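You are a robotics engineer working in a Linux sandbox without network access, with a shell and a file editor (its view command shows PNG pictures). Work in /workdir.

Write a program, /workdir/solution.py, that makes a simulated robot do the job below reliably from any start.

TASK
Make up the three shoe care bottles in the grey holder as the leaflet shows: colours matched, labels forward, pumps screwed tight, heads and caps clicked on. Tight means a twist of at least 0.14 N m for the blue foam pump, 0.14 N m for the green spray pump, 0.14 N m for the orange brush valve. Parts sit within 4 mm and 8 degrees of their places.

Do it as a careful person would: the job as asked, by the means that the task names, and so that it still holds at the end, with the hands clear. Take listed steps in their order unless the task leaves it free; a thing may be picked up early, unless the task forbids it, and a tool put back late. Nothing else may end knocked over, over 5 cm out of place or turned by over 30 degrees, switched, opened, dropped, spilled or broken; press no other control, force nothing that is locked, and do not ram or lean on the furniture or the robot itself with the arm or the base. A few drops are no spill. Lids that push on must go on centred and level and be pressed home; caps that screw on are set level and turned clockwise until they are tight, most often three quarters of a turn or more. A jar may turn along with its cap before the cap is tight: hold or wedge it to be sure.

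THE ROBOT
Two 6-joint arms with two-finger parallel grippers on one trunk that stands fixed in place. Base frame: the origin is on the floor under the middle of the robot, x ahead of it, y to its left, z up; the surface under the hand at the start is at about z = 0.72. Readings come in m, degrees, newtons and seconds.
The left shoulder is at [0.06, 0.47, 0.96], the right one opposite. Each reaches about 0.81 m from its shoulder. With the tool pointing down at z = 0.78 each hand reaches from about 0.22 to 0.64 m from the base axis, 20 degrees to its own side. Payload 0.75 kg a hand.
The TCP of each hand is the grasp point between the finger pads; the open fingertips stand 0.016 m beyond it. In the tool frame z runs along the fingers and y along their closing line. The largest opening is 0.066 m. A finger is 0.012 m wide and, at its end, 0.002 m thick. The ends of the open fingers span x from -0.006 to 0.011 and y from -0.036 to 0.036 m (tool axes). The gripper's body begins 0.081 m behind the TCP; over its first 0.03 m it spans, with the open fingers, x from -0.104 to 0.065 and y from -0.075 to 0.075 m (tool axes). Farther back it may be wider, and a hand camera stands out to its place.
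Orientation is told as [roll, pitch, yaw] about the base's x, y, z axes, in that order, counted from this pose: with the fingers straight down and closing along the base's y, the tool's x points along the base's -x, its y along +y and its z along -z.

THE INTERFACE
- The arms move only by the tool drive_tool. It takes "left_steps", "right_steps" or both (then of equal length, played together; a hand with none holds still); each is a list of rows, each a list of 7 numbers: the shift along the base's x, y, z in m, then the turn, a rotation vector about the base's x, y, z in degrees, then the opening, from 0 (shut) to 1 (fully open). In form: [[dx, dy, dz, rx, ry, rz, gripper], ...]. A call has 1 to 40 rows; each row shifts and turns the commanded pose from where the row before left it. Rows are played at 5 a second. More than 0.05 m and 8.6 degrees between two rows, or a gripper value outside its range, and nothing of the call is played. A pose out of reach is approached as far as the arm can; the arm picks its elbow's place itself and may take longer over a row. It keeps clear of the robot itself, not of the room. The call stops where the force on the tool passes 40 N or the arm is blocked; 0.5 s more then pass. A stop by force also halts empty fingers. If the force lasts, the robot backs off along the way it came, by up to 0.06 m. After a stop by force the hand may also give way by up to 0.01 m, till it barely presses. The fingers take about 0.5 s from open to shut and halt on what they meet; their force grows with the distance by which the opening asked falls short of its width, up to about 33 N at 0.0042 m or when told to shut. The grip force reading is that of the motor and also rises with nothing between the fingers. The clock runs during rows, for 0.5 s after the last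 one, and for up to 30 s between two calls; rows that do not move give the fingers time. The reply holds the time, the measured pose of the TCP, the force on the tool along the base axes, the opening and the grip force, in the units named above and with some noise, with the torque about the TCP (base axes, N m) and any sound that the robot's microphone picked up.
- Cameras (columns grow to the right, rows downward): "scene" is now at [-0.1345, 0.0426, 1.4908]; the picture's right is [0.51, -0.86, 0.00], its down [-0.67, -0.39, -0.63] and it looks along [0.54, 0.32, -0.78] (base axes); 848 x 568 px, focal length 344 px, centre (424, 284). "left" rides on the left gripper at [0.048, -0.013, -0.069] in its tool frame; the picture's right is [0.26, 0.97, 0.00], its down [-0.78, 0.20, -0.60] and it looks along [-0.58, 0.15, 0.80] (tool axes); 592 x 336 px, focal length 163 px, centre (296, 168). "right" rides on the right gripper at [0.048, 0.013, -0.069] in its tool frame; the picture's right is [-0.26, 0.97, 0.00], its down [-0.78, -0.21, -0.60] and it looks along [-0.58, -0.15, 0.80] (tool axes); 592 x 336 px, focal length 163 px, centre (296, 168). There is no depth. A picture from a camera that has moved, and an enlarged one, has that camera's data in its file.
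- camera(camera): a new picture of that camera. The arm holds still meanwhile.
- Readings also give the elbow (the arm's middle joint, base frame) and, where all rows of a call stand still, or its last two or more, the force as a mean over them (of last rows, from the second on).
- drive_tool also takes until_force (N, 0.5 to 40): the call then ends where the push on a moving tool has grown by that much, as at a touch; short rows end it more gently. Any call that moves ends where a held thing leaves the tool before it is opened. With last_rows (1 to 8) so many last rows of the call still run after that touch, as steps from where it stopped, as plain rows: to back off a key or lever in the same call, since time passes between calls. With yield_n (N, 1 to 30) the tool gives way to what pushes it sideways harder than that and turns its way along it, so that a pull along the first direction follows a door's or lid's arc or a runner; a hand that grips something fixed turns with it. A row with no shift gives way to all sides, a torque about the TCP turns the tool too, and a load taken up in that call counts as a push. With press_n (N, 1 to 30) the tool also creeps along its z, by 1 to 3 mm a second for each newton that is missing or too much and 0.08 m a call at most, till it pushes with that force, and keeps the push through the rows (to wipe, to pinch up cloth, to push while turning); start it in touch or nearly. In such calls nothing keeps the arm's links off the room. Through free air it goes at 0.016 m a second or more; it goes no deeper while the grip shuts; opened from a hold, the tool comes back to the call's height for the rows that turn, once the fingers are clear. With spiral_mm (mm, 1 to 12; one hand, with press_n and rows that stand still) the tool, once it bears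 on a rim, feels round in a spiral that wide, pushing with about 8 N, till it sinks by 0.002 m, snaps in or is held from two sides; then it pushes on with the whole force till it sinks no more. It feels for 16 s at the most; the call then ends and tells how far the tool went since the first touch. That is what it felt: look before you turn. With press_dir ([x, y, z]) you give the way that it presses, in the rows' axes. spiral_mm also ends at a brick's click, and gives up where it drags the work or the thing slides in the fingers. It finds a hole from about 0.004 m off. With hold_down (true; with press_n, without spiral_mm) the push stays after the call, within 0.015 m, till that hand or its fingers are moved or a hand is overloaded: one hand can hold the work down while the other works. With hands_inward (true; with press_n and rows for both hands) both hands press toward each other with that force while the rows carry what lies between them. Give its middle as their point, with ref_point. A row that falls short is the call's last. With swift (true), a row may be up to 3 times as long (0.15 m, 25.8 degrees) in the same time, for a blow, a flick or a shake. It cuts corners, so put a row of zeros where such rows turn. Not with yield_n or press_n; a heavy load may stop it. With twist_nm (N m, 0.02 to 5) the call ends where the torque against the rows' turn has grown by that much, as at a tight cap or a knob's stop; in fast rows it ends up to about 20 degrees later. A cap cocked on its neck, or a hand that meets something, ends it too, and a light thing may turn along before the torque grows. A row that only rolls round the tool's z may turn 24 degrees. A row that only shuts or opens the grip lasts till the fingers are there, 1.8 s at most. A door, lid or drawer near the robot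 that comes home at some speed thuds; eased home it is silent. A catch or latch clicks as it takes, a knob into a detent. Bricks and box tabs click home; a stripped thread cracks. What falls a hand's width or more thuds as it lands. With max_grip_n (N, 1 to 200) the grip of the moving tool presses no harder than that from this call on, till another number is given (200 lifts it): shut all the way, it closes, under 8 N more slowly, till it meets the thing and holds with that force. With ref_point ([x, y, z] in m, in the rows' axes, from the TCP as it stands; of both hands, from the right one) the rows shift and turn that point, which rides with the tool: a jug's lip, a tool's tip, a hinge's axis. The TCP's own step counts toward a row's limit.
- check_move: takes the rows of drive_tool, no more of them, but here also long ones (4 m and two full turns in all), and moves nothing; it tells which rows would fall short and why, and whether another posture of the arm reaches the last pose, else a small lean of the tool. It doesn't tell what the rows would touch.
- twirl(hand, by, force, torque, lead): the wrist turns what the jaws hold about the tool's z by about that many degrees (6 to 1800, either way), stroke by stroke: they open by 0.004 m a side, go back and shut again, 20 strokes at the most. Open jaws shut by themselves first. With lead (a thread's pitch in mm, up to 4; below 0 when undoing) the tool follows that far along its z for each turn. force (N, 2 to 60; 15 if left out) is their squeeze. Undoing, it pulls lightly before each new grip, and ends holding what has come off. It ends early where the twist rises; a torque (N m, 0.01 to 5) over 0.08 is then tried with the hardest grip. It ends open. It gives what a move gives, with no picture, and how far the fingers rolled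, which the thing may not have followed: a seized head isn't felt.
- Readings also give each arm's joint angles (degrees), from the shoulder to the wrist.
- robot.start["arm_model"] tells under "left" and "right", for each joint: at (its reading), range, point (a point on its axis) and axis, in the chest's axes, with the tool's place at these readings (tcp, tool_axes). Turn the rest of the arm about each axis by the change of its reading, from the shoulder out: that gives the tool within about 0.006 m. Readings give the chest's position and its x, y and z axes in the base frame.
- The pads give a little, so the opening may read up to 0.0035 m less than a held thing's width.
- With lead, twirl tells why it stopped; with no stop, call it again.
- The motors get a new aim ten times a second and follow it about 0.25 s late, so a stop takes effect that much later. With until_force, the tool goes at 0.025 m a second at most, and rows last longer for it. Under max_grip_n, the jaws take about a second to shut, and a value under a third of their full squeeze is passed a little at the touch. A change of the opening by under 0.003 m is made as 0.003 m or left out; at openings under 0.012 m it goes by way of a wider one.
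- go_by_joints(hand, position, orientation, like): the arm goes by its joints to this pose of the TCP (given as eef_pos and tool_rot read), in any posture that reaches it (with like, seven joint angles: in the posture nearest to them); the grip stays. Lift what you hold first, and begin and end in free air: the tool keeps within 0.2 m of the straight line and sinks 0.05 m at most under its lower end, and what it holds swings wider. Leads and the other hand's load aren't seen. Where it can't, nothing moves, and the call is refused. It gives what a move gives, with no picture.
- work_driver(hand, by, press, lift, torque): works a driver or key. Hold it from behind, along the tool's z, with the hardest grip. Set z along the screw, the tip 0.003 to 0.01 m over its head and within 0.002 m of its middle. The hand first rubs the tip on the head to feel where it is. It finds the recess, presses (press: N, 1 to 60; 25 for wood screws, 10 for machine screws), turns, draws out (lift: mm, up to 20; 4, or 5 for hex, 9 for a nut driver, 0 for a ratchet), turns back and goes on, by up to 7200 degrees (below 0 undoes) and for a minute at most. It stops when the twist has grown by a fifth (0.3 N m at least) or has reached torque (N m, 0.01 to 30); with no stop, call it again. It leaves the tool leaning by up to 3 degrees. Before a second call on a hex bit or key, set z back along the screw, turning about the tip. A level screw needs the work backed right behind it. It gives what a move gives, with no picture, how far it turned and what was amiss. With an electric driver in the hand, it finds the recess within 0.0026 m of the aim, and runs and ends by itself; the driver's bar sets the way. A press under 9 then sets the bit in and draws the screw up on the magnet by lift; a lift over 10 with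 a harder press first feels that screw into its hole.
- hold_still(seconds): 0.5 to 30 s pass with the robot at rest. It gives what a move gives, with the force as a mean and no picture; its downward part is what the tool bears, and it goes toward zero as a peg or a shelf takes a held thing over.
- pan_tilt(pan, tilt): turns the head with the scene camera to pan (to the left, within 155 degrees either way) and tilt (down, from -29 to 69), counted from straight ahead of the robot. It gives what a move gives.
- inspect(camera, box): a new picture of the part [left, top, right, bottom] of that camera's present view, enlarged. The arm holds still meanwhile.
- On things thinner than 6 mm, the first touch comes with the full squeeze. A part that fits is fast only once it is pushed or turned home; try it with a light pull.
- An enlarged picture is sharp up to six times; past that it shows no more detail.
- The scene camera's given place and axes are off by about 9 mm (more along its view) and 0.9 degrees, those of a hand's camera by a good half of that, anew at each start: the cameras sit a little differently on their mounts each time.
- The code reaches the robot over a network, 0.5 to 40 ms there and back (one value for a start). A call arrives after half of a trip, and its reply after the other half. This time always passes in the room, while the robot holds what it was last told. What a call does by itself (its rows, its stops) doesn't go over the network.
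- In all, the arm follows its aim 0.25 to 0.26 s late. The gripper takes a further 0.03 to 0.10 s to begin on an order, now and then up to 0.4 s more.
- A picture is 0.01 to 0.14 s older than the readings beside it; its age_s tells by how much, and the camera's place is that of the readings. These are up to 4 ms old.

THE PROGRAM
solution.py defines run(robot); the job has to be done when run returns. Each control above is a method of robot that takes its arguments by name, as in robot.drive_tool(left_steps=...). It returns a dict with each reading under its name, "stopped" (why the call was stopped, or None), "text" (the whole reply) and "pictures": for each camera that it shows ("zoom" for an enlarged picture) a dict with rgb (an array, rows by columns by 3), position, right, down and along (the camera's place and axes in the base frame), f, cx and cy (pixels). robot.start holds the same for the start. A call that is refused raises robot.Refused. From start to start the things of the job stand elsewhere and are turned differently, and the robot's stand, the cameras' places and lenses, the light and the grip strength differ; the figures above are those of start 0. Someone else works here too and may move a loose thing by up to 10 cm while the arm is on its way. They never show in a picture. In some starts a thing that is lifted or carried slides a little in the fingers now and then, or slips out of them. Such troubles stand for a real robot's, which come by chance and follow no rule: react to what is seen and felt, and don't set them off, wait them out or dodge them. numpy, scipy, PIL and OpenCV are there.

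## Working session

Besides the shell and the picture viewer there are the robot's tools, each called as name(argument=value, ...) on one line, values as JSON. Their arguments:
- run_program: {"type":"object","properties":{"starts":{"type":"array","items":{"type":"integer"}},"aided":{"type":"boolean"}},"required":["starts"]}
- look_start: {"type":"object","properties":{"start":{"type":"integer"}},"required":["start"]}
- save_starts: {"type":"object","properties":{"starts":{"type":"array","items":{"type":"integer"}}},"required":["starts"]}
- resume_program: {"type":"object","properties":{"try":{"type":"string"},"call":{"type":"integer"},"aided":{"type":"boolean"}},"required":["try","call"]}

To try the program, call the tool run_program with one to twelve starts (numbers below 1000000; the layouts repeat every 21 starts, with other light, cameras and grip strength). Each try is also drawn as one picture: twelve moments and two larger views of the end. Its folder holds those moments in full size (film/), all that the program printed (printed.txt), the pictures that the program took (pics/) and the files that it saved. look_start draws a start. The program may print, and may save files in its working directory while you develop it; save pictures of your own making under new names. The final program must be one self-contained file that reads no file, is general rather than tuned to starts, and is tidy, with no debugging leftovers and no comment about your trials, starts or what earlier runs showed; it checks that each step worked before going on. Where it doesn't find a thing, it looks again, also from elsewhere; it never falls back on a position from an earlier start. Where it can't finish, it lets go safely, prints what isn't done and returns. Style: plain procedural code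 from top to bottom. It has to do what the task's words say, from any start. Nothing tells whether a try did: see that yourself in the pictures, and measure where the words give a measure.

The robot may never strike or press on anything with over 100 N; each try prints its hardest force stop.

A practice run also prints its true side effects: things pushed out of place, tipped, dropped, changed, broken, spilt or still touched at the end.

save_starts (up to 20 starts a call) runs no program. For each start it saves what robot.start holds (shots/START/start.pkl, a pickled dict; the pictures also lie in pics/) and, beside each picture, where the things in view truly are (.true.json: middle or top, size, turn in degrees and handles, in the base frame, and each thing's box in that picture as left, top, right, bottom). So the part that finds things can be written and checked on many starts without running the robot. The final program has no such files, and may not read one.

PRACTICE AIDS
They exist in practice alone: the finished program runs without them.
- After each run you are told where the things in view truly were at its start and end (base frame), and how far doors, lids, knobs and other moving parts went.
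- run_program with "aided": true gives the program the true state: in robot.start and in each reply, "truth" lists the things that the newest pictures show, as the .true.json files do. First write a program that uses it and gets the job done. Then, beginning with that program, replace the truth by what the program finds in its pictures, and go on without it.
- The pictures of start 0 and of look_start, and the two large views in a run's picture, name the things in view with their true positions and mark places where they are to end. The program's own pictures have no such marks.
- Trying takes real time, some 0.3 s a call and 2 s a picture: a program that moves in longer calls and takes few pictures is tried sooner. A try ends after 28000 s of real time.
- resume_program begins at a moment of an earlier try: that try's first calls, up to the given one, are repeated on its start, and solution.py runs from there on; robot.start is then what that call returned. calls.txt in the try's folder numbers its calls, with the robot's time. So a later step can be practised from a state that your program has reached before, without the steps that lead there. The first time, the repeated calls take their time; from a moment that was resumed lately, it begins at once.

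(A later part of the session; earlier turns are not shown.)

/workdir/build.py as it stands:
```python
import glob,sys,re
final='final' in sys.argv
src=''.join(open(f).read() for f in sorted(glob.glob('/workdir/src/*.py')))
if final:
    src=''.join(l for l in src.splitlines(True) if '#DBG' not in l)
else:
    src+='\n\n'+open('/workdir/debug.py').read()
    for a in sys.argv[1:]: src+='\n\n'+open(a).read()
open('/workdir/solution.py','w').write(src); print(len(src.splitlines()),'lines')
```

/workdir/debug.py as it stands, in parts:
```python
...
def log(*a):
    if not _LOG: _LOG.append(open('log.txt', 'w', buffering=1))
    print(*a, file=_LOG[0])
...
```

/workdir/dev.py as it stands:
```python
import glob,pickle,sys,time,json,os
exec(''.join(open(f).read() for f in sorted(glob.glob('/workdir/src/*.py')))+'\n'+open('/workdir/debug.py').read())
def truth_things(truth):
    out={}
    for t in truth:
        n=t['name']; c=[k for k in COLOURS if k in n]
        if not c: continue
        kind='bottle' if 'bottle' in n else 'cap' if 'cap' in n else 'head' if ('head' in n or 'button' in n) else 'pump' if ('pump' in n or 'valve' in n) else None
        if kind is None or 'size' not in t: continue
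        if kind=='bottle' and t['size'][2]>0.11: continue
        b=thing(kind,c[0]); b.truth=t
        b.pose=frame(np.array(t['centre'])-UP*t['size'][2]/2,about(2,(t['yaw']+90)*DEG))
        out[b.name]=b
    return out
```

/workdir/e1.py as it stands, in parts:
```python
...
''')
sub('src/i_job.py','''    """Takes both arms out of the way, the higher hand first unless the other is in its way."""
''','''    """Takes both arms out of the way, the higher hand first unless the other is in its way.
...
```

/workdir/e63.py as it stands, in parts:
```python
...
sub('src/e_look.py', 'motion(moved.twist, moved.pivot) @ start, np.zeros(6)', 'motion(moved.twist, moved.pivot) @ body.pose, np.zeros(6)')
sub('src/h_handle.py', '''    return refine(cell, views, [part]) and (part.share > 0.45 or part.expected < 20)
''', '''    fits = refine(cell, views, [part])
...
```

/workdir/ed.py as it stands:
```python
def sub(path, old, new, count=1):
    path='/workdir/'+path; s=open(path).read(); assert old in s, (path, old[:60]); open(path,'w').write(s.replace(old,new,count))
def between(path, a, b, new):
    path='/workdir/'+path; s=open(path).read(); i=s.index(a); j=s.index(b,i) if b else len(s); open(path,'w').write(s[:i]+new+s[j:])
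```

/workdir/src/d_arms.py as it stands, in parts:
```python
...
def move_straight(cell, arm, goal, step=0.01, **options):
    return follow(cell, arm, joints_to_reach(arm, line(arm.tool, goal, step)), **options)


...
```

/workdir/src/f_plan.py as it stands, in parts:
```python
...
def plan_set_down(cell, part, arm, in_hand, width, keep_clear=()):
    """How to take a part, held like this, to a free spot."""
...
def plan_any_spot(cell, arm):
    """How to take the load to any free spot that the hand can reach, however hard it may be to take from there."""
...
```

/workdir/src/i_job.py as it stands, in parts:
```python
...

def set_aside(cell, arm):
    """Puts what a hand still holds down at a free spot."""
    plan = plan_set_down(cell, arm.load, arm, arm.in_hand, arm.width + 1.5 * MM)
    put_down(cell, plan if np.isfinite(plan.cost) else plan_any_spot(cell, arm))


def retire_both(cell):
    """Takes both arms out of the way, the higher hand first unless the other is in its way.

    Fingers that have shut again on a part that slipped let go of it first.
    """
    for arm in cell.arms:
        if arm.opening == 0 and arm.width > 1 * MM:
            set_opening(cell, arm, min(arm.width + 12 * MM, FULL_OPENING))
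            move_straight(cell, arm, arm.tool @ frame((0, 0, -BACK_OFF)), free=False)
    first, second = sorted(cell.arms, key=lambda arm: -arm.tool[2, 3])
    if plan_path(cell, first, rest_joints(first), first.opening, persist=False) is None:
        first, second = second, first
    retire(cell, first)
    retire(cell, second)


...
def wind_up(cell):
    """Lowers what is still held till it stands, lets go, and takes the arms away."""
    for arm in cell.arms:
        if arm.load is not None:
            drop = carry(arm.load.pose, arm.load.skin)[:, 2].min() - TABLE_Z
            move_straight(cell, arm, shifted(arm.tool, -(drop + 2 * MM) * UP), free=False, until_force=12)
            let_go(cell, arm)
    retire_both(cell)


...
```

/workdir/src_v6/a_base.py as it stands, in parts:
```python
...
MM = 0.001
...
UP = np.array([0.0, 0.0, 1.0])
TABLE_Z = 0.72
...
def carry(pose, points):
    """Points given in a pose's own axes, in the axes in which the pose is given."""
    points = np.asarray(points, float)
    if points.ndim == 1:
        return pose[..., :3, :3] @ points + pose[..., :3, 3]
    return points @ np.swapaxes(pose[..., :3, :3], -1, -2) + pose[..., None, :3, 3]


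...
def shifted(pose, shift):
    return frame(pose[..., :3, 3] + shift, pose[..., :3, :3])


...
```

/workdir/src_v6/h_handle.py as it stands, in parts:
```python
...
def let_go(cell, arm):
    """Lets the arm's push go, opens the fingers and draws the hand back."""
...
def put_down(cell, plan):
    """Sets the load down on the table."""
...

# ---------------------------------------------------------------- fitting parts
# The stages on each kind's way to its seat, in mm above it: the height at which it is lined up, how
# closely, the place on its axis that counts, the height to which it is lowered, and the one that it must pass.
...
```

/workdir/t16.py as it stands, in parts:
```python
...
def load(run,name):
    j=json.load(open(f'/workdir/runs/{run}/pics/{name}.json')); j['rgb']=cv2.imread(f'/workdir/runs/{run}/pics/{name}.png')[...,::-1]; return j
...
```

```bash
cd /workdir; export OMP_NUM_THREADS=1; cat > e2.py <<'EOF'
from ed import *
between('src/i_job.py','def set_aside(cell, arm):','def retire_both(cell):','''def set_aside(cell, arm):
    """Puts what a hand still holds down at a free spot, or else where it is."""
    for attempt in range(3):
        try:
            plan = plan_set_down(cell, arm.load, arm, arm.in_hand, arm.width + 1.5 * MM)
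            return put_down(cell, plan if np.isfinite(plan.cost) and attempt < 2 else plan_any_spot(cell, arm))
        except Trouble as trouble:
            log("TROUBLE in set_aside", trouble)  #DBG
            if arm.load is None:
                raise
            print(f"Setback: {trouble}.")
    put_down_here(cell, arm)


''')
sub('src/i_job.py','''            drop = carry(arm.load.pose, arm.load.skin)[:, 2].min() - TABLE_Z
            move_straight(cell, arm, shifted(arm.tool, -(drop + 2 * MM) * UP), free=False, until_force=12)
            let_go(cell, arm)
''','''            put_down_here(cell, arm)
''')
sub('src/i_job.py','"""Lowers what is still held till it stands, lets go, and takes the arms away."""','"""Sets down what is still held, and takes the arms away."""')
sub('src/h_handle.py','''# ---------------------------------------------------------------- fitting parts
''','''def put_down_here(cell, arm):
    """Lowers the load straight down till it stands on something, and lets go."""
    drop = carry(arm.load.pose, arm.load.skin)[:, 2].min() - TABLE_Z
    move_straight(cell, arm, shifted(arm.tool, -(drop + 2 * MM) * UP), free=False, until_force=12)
    let_go(cell, arm)
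    cell.upset = True


# ---------------------------------------------------------------- fitting parts
''')
EOF
cat ed.py; python3 e2.py; sed -n 1,40p src/i_job.py; cat mock.py
```

```text
def sub(path, old, new, count=1):
    path='/workdir/'+path; s=open(path).read(); assert old in s, (path, old[:60]); open(path,'w').write(s.replace(old,new,count))
def between(path, a, b, new):
    path='/workdir/'+path; s=open(path).read(); i=s.index(a); j=s.index(b,i) if b else len(s); open(path,'w').write(s[:i]+new+s[j:])


# ---------------------------------------------------------------- the job

def set_aside(cell, arm):
    """Puts what a hand still holds down at a free spot, or else where it is."""
    for attempt in range(3):
        try:
            plan = plan_set_down(cell, arm.load, arm, arm.in_hand, arm.width + 1.5 * MM)
            return put_down(cell, plan if np.isfinite(plan.cost) and attempt < 2 else plan_any_spot(cell, arm))
        except Trouble as trouble:
            log("TROUBLE in set_aside", trouble)  #DBG
            if arm.load is None:
                raise
            print(f"Setback: {trouble}.")
    put_down_here(cell, arm)


def retire_both(cell):
    """Takes both arms out of the way, the higher hand first unless the other is in its way.

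    Fingers that have shut again on a part that slipped let go of it first.
    """
    for arm in cell.arms:
        if arm.opening == 0 and arm.width > 1 * MM:
            set_opening(cell, arm, min(arm.width + 12 * MM, FULL_OPENING))
            move_straight(cell, arm, arm.tool @ frame((0, 0, -BACK_OFF)), free=False)
    first, second = sorted(cell.arms, key=lambda arm: -arm.tool[2, 3])
    if plan_path(cell, first, rest_joints(first), first.opening, persist=False) is None:
        first, second = second, first
    retire(cell, first)
    retire(cell, second)


def front_label_shows(cell, bottle, views):
    """False if the views show the front of a bottle in the holder to be bare."""
    seen, white = sum(label_evidence(bottle, view, obstacles(cell, bottle)) for view in views)[0]
    log("front label", bottle.name, seen, white)  #DBG
    return seen < 8 or white > 0.3 * seen

"""Offline stand-in for the robot: my own kinematics, servo and a painter's renderer. Only for catching bugs."""
from dev import *
import copy
LY=pickle.load(open('/workdir/layouts.pkl','rb'))
START=pickle.load(open('/workdir/shots/0/start.pkl','rb'))
RGB=dict(blue=(45,85,175),green=(45,130,55),orange=(225,120,45),white=(240,240,235),dark=(45,45,48),light=(245,245,245))
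PALE=dict(blue=(140,175,225),green=(135,195,140),orange=(240,180,125))
class Mock:
    class Refused(Exception): pass
    def __init__(s,lay,seed=0):
        s.r=r=np.random.default_rng(seed); H,ps=LY[lay]; s.t=0
        s.holder=thing('holder',pose=frame(H)); s.rack=thing('rack',pose=frame(H+(-.073,-.225,0))); s.bench=bench(s.holder)
        s.parts=[thing(k,c,ps[f'{c} {k}'].copy()) for k in ('bottle','pump','head','cap') for c in COLOURS]
        for p in s.parts: p.skin=skin(p.solids,4*MM); p.screw=0; p.on=False
        s.arms=[make_arm(START,'left',1),make_arm(START,'right',-1)]
        for a in s.arms:
            a.state=r.normal(size=30)*CALIBRATION_SIGMA*.6; a.state[BASE]=0; a.state[LOCAL]=0
            a.q=joints_for(a,read_tool(START,a.name)); a.cmd=links(a,a.aim+r.normal(size=6)*.2*DEG).tool; a.width=FULL_OPENING; a.grip=0; a.skin=hand_skin(a.side); a.tz=0; place_hand(a)
        s.err=motion(r.normal(size=6)*np.r_[[5*MM]*3,[.5*DEG]*3],np.array([-.13,.04,1.49])); s.lens=lens_of(START['pictures']['scene']); s.hits={}
        s.start={**s.reply(),'pictures':START['pictures']}
    def reply(s,stopped=None,text=''):
        d=dict(time=s.t,stopped=stopped,text=text,pictures={},heard=text)
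        for a in s.arms:
            T=links(a,a.q).tool; y,p,r=Rotation.from_matrix(T[:3,:3]@np.diag([-1,1,-1.])).as_euler('ZYX',degrees=True)
            d.update({a.name+'_eef_pos':T[:3,3].round(4),a.name+'_tool_rot':np.round([r,p,y],1),a.name+'_width':a.width,a.name+'_grasp_force':a.grip,a.name+'_ft_force':np.zeros(3),a.name+'_wrist_torque':np.array([0,0,a.tz])})
        return d
    def pan_tilt(s,pan,tilt):
        s.lens.pose=frame(s.lens.pose[:3,3],about(2,pan*DEG)@about(1,tilt*DEG)@np.array([[0,0,1.],[-1,0,0],[0,-1,0]])); return s.reply()
    def hold_still(s,seconds): s.t+=seconds; return s.reply()
    def camera(s,camera): return s.inspect(camera,None)
    def inspect(s,camera,box):
        a=next((a for a in s.arms if a.name==camera),None); L=a.lens if a else s.lens
        read=links(a,a.q).tool@a.mount if a else L.pose; true=a.tool@true_mount(a) if a else s.err@L.pose
        k=L.size[0]/(box[2]-box[0]) if box else 1; c=((L.centre+.5)-(box[:2] if box else 0))*k
        v=Record(pose=true,f=L.f*k,centre=c-.5,size=L.size); im=np.full((L.size[1],L.size[0],3),(185,180,168),np.uint8); todo=[]
        for b in [s.holder,s.rack]+s.parts+s.bench[4:8]+[thing('hand',pose=x.tool,solids=finger_shape(x.width) if x is a else hand_shape(x.side,x.width)) for x in s.arms]:
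            for p in b.solids:
                col=(PALE if b.kind=='cap' else RGB).get(p.tone,RGB['dark'] if b.kind=='hand' else (70,70,70) if b.kind=='holder' else (200,200,197) if b.kind=='rack' else (225,225,222))
                if b.kind=='holder' and p.tone: col=(95,95,97)
                P=carry(b.pose,p.points); items=[(P,col)]
                if p is b.solids[-1 if b.kind=='bottle' else 0]: items+=[(carry(b.pose,m.points),RGB[m.tone]) for m in b.marks[::-1] if (carry(inverse(b.pose),true[:3,3])-m.points.mean(0))@m.normal>0]
                if b.kind=='bottle' and p is b.solids[0] and carry(inverse(b.pose),true[:3,3])[0]<-.021: items+=[(carry(b.pose,panel(-21,-17,17,z0,z1,'').points),RGB['white']) for z0,z1 in((10,38),(64,76))]
                todo.append((np.linalg.norm(P.mean(0)-true[:3,3])+.2*(b.kind=='holder')*(P[:,2].max()<.73)+.03*(b.kind=='holder'),items))
        for _,items in sorted(todo,key=lambda t:-t[0]):
            for P,col in items:
                px,d=project(v,P); px=px[d>.012]
                if len(px)>2: cv2.fillConvexPoly(im,cv2.convexHull((np.clip(px,-3e4,3e4)*16).round().astype(np.int32)),col,cv2.LINE_AA,4)
        pic=dict(rgb=im,position=read[:3,3],right=read[:3,0],down=read[:3,1],along=read[:3,2],f=v.f,cx=c[0],cy=c[1]); s.t+=.1
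        return dict(pictures={'zoom' if box else camera:pic},text='',stopped=None)
    def seat(s,p):
        par=s.holder if p.kind=='bottle' else next(b for b in s.parts if b.colour==p.colour and b.kind==PARENT[p.kind])
        return par.pose@frame((0,.075*(1-COLOURS.index(p.colour))*(p.kind=='bottle'),SEAT_HEIGHT[p.kind]))
    def drive_tool(s,left_steps=None,right_steps=None,**o):
        a=s.arms[left_steps is None]; rows=np.array(left_steps or right_steps); text=''; stopped=None
        assert len(rows)<=40 and np.linalg.norm(rows[:,:3],axis=1).max()<=.05 and np.linalg.norm(rows[:,3:6],axis=1).max()<=8.6 and 0<=rows[:,6].min() and rows[:,6].max()<=1
        a.cmd=shifted(a.cmd,s.r.normal(size=3)*.15*MM); noise=s.r.normal(size=3)*.6*MM
        for row in rows:
            s.t+=.2; a.cmd=frame(a.cmd[:3,3]+row[:3],turn(row[3:6]*DEG)@a.cmd[:3,:3]); aim=joints_for(a,shifted(a.cmd,noise)); mid,band=dead_band(a,a.q)
            q0=a.q; q1=np.clip(a.q,aim+a.q-mid-band,aim+a.q-mid+band); p=a.load; T0=a.tool
            for f in np.linspace(0,1,9)[1:] if p else [1]:
                last=a.q; z0=p and p.pose[2,3]; a.q=q0+f*(q1-q0); place_hand(a)
                if p and p.pose[2,3]<z0-1e-5 and p.pose[2,3]<.93:
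                    rel=(inverse(s.seat(p))@p.pose)[:3,3]; over=np.hypot(*rel[:2])<.004 or p.on; rest=0 if p.on else dict(bottle=0,pump=6,head=6,cap=1.4)[p.kind]*MM
                    if over and p.kind in('head','cap') and not p.on and rel[2]<rest and true_tool(a,q0)[2,3]-true_tool(a,q1)[2,3]>4.5*MM: p.on=True; text='snap'; rest=0
                    if carry(p.pose,hull_points(p))[:,2].min()<TABLE_Z-3e-4 or (over and rel[2]<rest-3e-4) or (p.on and p.kind!='bottle' and np.hypot(*rel[:2])>.002): a.q=last; place_hand(a); break
            w=row[6]*FULL_OPENING; a.tz=0; g=getattr(a,'turning',None)
            if g is not None:
                g.screw-=twist_between(T0,a.tool)[5]/DEG
                if g.screw>=714.3:
                    g.screw=715; a.tz=.3; g.on=True
                    if 'twist_nm' in o: stopped='the torque grew'; a.cmd=links(a,dead_band(a,a.q)[0]).tool; break
                g.pose=s.seat(g)@frame((0,0,6*MM*(1-g.screw/715)))
                if w>a.width+1e-3: a.turning=None
                else: continue
            if p and s.slip(a,p): stopped='left the tool'; a.cmd=links(a,dead_band(a,a.q)[0]).tool; break
            if p and w>a.width+1e-3:
                a.load=None; a.grip=0; rel=(inverse(s.seat(p))@p.pose)
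                if np.hypot(*rel[:2,3])<.004 and rel[2,3]<.02: p.pose=s.seat(p)@frame((0,0,6*MM*(p.kind=='pump'))); p.on=p.on or p.kind=='bottle'; p.rests=True
                else: p.pose=at_rest(p,p.pose)
            if a.load is None:
                if w<a.width:
                    for b in sorted(s.parts,key=lambda b:('cap','head','pump','bottle').index(b.kind)):
                        P=carry(inverse(a.tool)@b.pose,b.skin); P=P[(np.abs(P[:,0]-.0032)<.006)&(P[:,2]<.0165)&(P[:,2]>0)&(np.abs(P[:,1])<a.width/2+.001)]
                        if len(P) and np.ptp(P[:,1])>w:
                            w=np.ptp(P[:,1])
                            if b.kind=='pump' and getattr(b,'rests',0): a.turning=b; break
                            a.load=b; a.grip=33; a.in_hand=gripped(b,inverse(a.tool)@b.pose); place_hand(a); break
                a.width=w
            for b in [s.holder,s.rack]+s.parts+s.bench:
                if b is not a.load and b is not getattr(a,'turning',None) and np.linalg.norm(b.pose[:3,3]-a.tool[:3,3])<.6:
                    c=hand_clearance(a,a.tool[None],a.width,[b],0,0)[0]
                    if c<-.5*MM: s.hits[b.name]=min(s.hits.get(b.name,0),float(round(c/MM,1))); log('MOCK hit',b.name,round(c/MM,1),a.name,a.width)
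            s.nudge(a)
        s.t+=.5; return s.reply(stopped,text)
    def slip(s,a,p):
        if 'big' in sys.argv and not getattr(p,'bigged',0) and p.kind in('bottle','pump') and carry(p.pose,hull_points(p))[:,2].min()>TABLE_Z+.029:
            p.bigged=1; log('MOCK big',p.name)
            if p.kind=='bottle': a.in_hand=inverse(a.tool)@shifted(p.pose,-dict(blue=28,green=13,orange=6)[p.colour]*MM*UP)
            else: a.in_hand=motion(np.r_[0,0,0,0,dict(blue=25,green=-25,orange=12)[p.colour]*DEG,0],PAD)@a.in_hand
            place_hand(a)
        if 'slip' not in sys.argv or p.pose[2,3]<.76 or s.r.uniform()>.004: return False
        if s.r.uniform()<.6: a.in_hand=motion(np.r_[s.r.normal(size=3)*(3,0,3)*MM,0,s.r.normal()*8*DEG,0],PAD)@a.in_hand; place_hand(a); log('MOCK slide',p.name); return False
        for _ in range(200):
            old=p.pose; p.pose=frame(old[:3,3]+s.r.normal(size=3)*.04,about(2,s.r.uniform(0,7))@about(1,np.pi/2*(s.r.integers(3) if p.kind in('head','cap') else 1 if p.kind=='pump' else 0))); p.pose=at_rest(p,p.pose)
            if p.pose[0,3]>s.holder.pose[0,3]-.2 and clearance(carry(p.pose,p.skin)[None],[b for b in [s.holder,s.rack]+s.parts+s.bench if b is not p],floor=0)[0]>0: break
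            p.pose=old
        a.load=None; a.width=0; log('MOCK drop',p.name,p.pose[:3,3],p.pose[:3,2]); return True
    def nudge(s,a):
        if 'nudge' not in sys.argv or a.load or s.r.uniform()>.02: return
        p=min(s.parts,key=lambda p:np.linalg.norm(core(p)-a.tool[:3,3]))
        if not .07<np.linalg.norm(core(p)-a.tool[:3,3])<.16 or getattr(p,'rests',0) or getattr(p,'moved',0) or not flat_on_table(p): return
        for _ in range(200):
            pose=motion(np.r_[s.r.uniform(-.07,.07,2),0,0,0,s.r.uniform(-1,1)],core(p))@p.pose
            if pose[0,3]>s.holder.pose[0,3]-.19 and clearance(carry(pose,p.skin)[None],[b for b in [s.holder,s.rack,hand_body(a,10)]+s.parts+s.bench if b is not p],floor=0)[0]>.01: p.pose=pose; p.moved=1; log('MOCK nudge',p.name); return
if __name__=='__main__':
    os.makedirs('/workdir/v/m'+sys.argv[2],exist_ok=True); os.chdir('/workdir/v/m'+sys.argv[2])
    if sys.argv[1]!='-': exec(open('/workdir/'+sys.argv[1]).read())
    m=Mock(int(sys.argv[2])); t=time.time()
    try: run(m)
    finally: print('lay',sys.argv[2],'cpu %.0f'%(time.time()-t),'robot %.0f'%m.t,'hits',m.hits,'on',[short(p) for p in m.parts if p.on])
```

```bash
cd /workdir; export OMP_NUM_THREADS=1; (timeout 560 python3 mock.py - 14 big > v/mock14.out 2>&1 &) ; timeout 560 python3 mock.py - 3 slip nudge 2>&1 | tail -12; sleep 20; tail -12 v/mock14.out; grep -c CRASH v/m3/log.txt v/m14/log.txt
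```

```text
Setback: the green bottle slipped out of the fingers.
Looking for the green bottle.
All three bottles are made up.
lay 3 cpu 188 robot 1288 hits {} on ['bB', 'gB', 'oB', 'bP', 'gP', 'oP', 'bH', 'gH', 'oH', 'bC', 'gC', 'oC']
v/m3/log.txt:0
v/m14/log.txt:0
```

```bash
cd /workdir; sleep 45; cat v/mock14.out; grep -c CRASH v/m14/log.txt; python3 build.py; rm -rf src_v7; cp -r src src_v7; python3 -c "import ast;ast.parse(open('solution.py').read())"
```

```text
Setback: the blue bottle did not come up with the hand.
Setback: there is less room round the green bottle than it seemed.
Setback: the green bottle did not come up with the hand.
Setback: the blue pump cannot be set there as it is held.
All three bottles are made up.
lay 14 cpu 221 robot 1522 hits {} on ['bB', 'gB', 'oB', 'bP', 'gP', 'oP', 'bH', 'gH', 'oH', 'bC', 'gC', 'oC']
0
2569 lines
```

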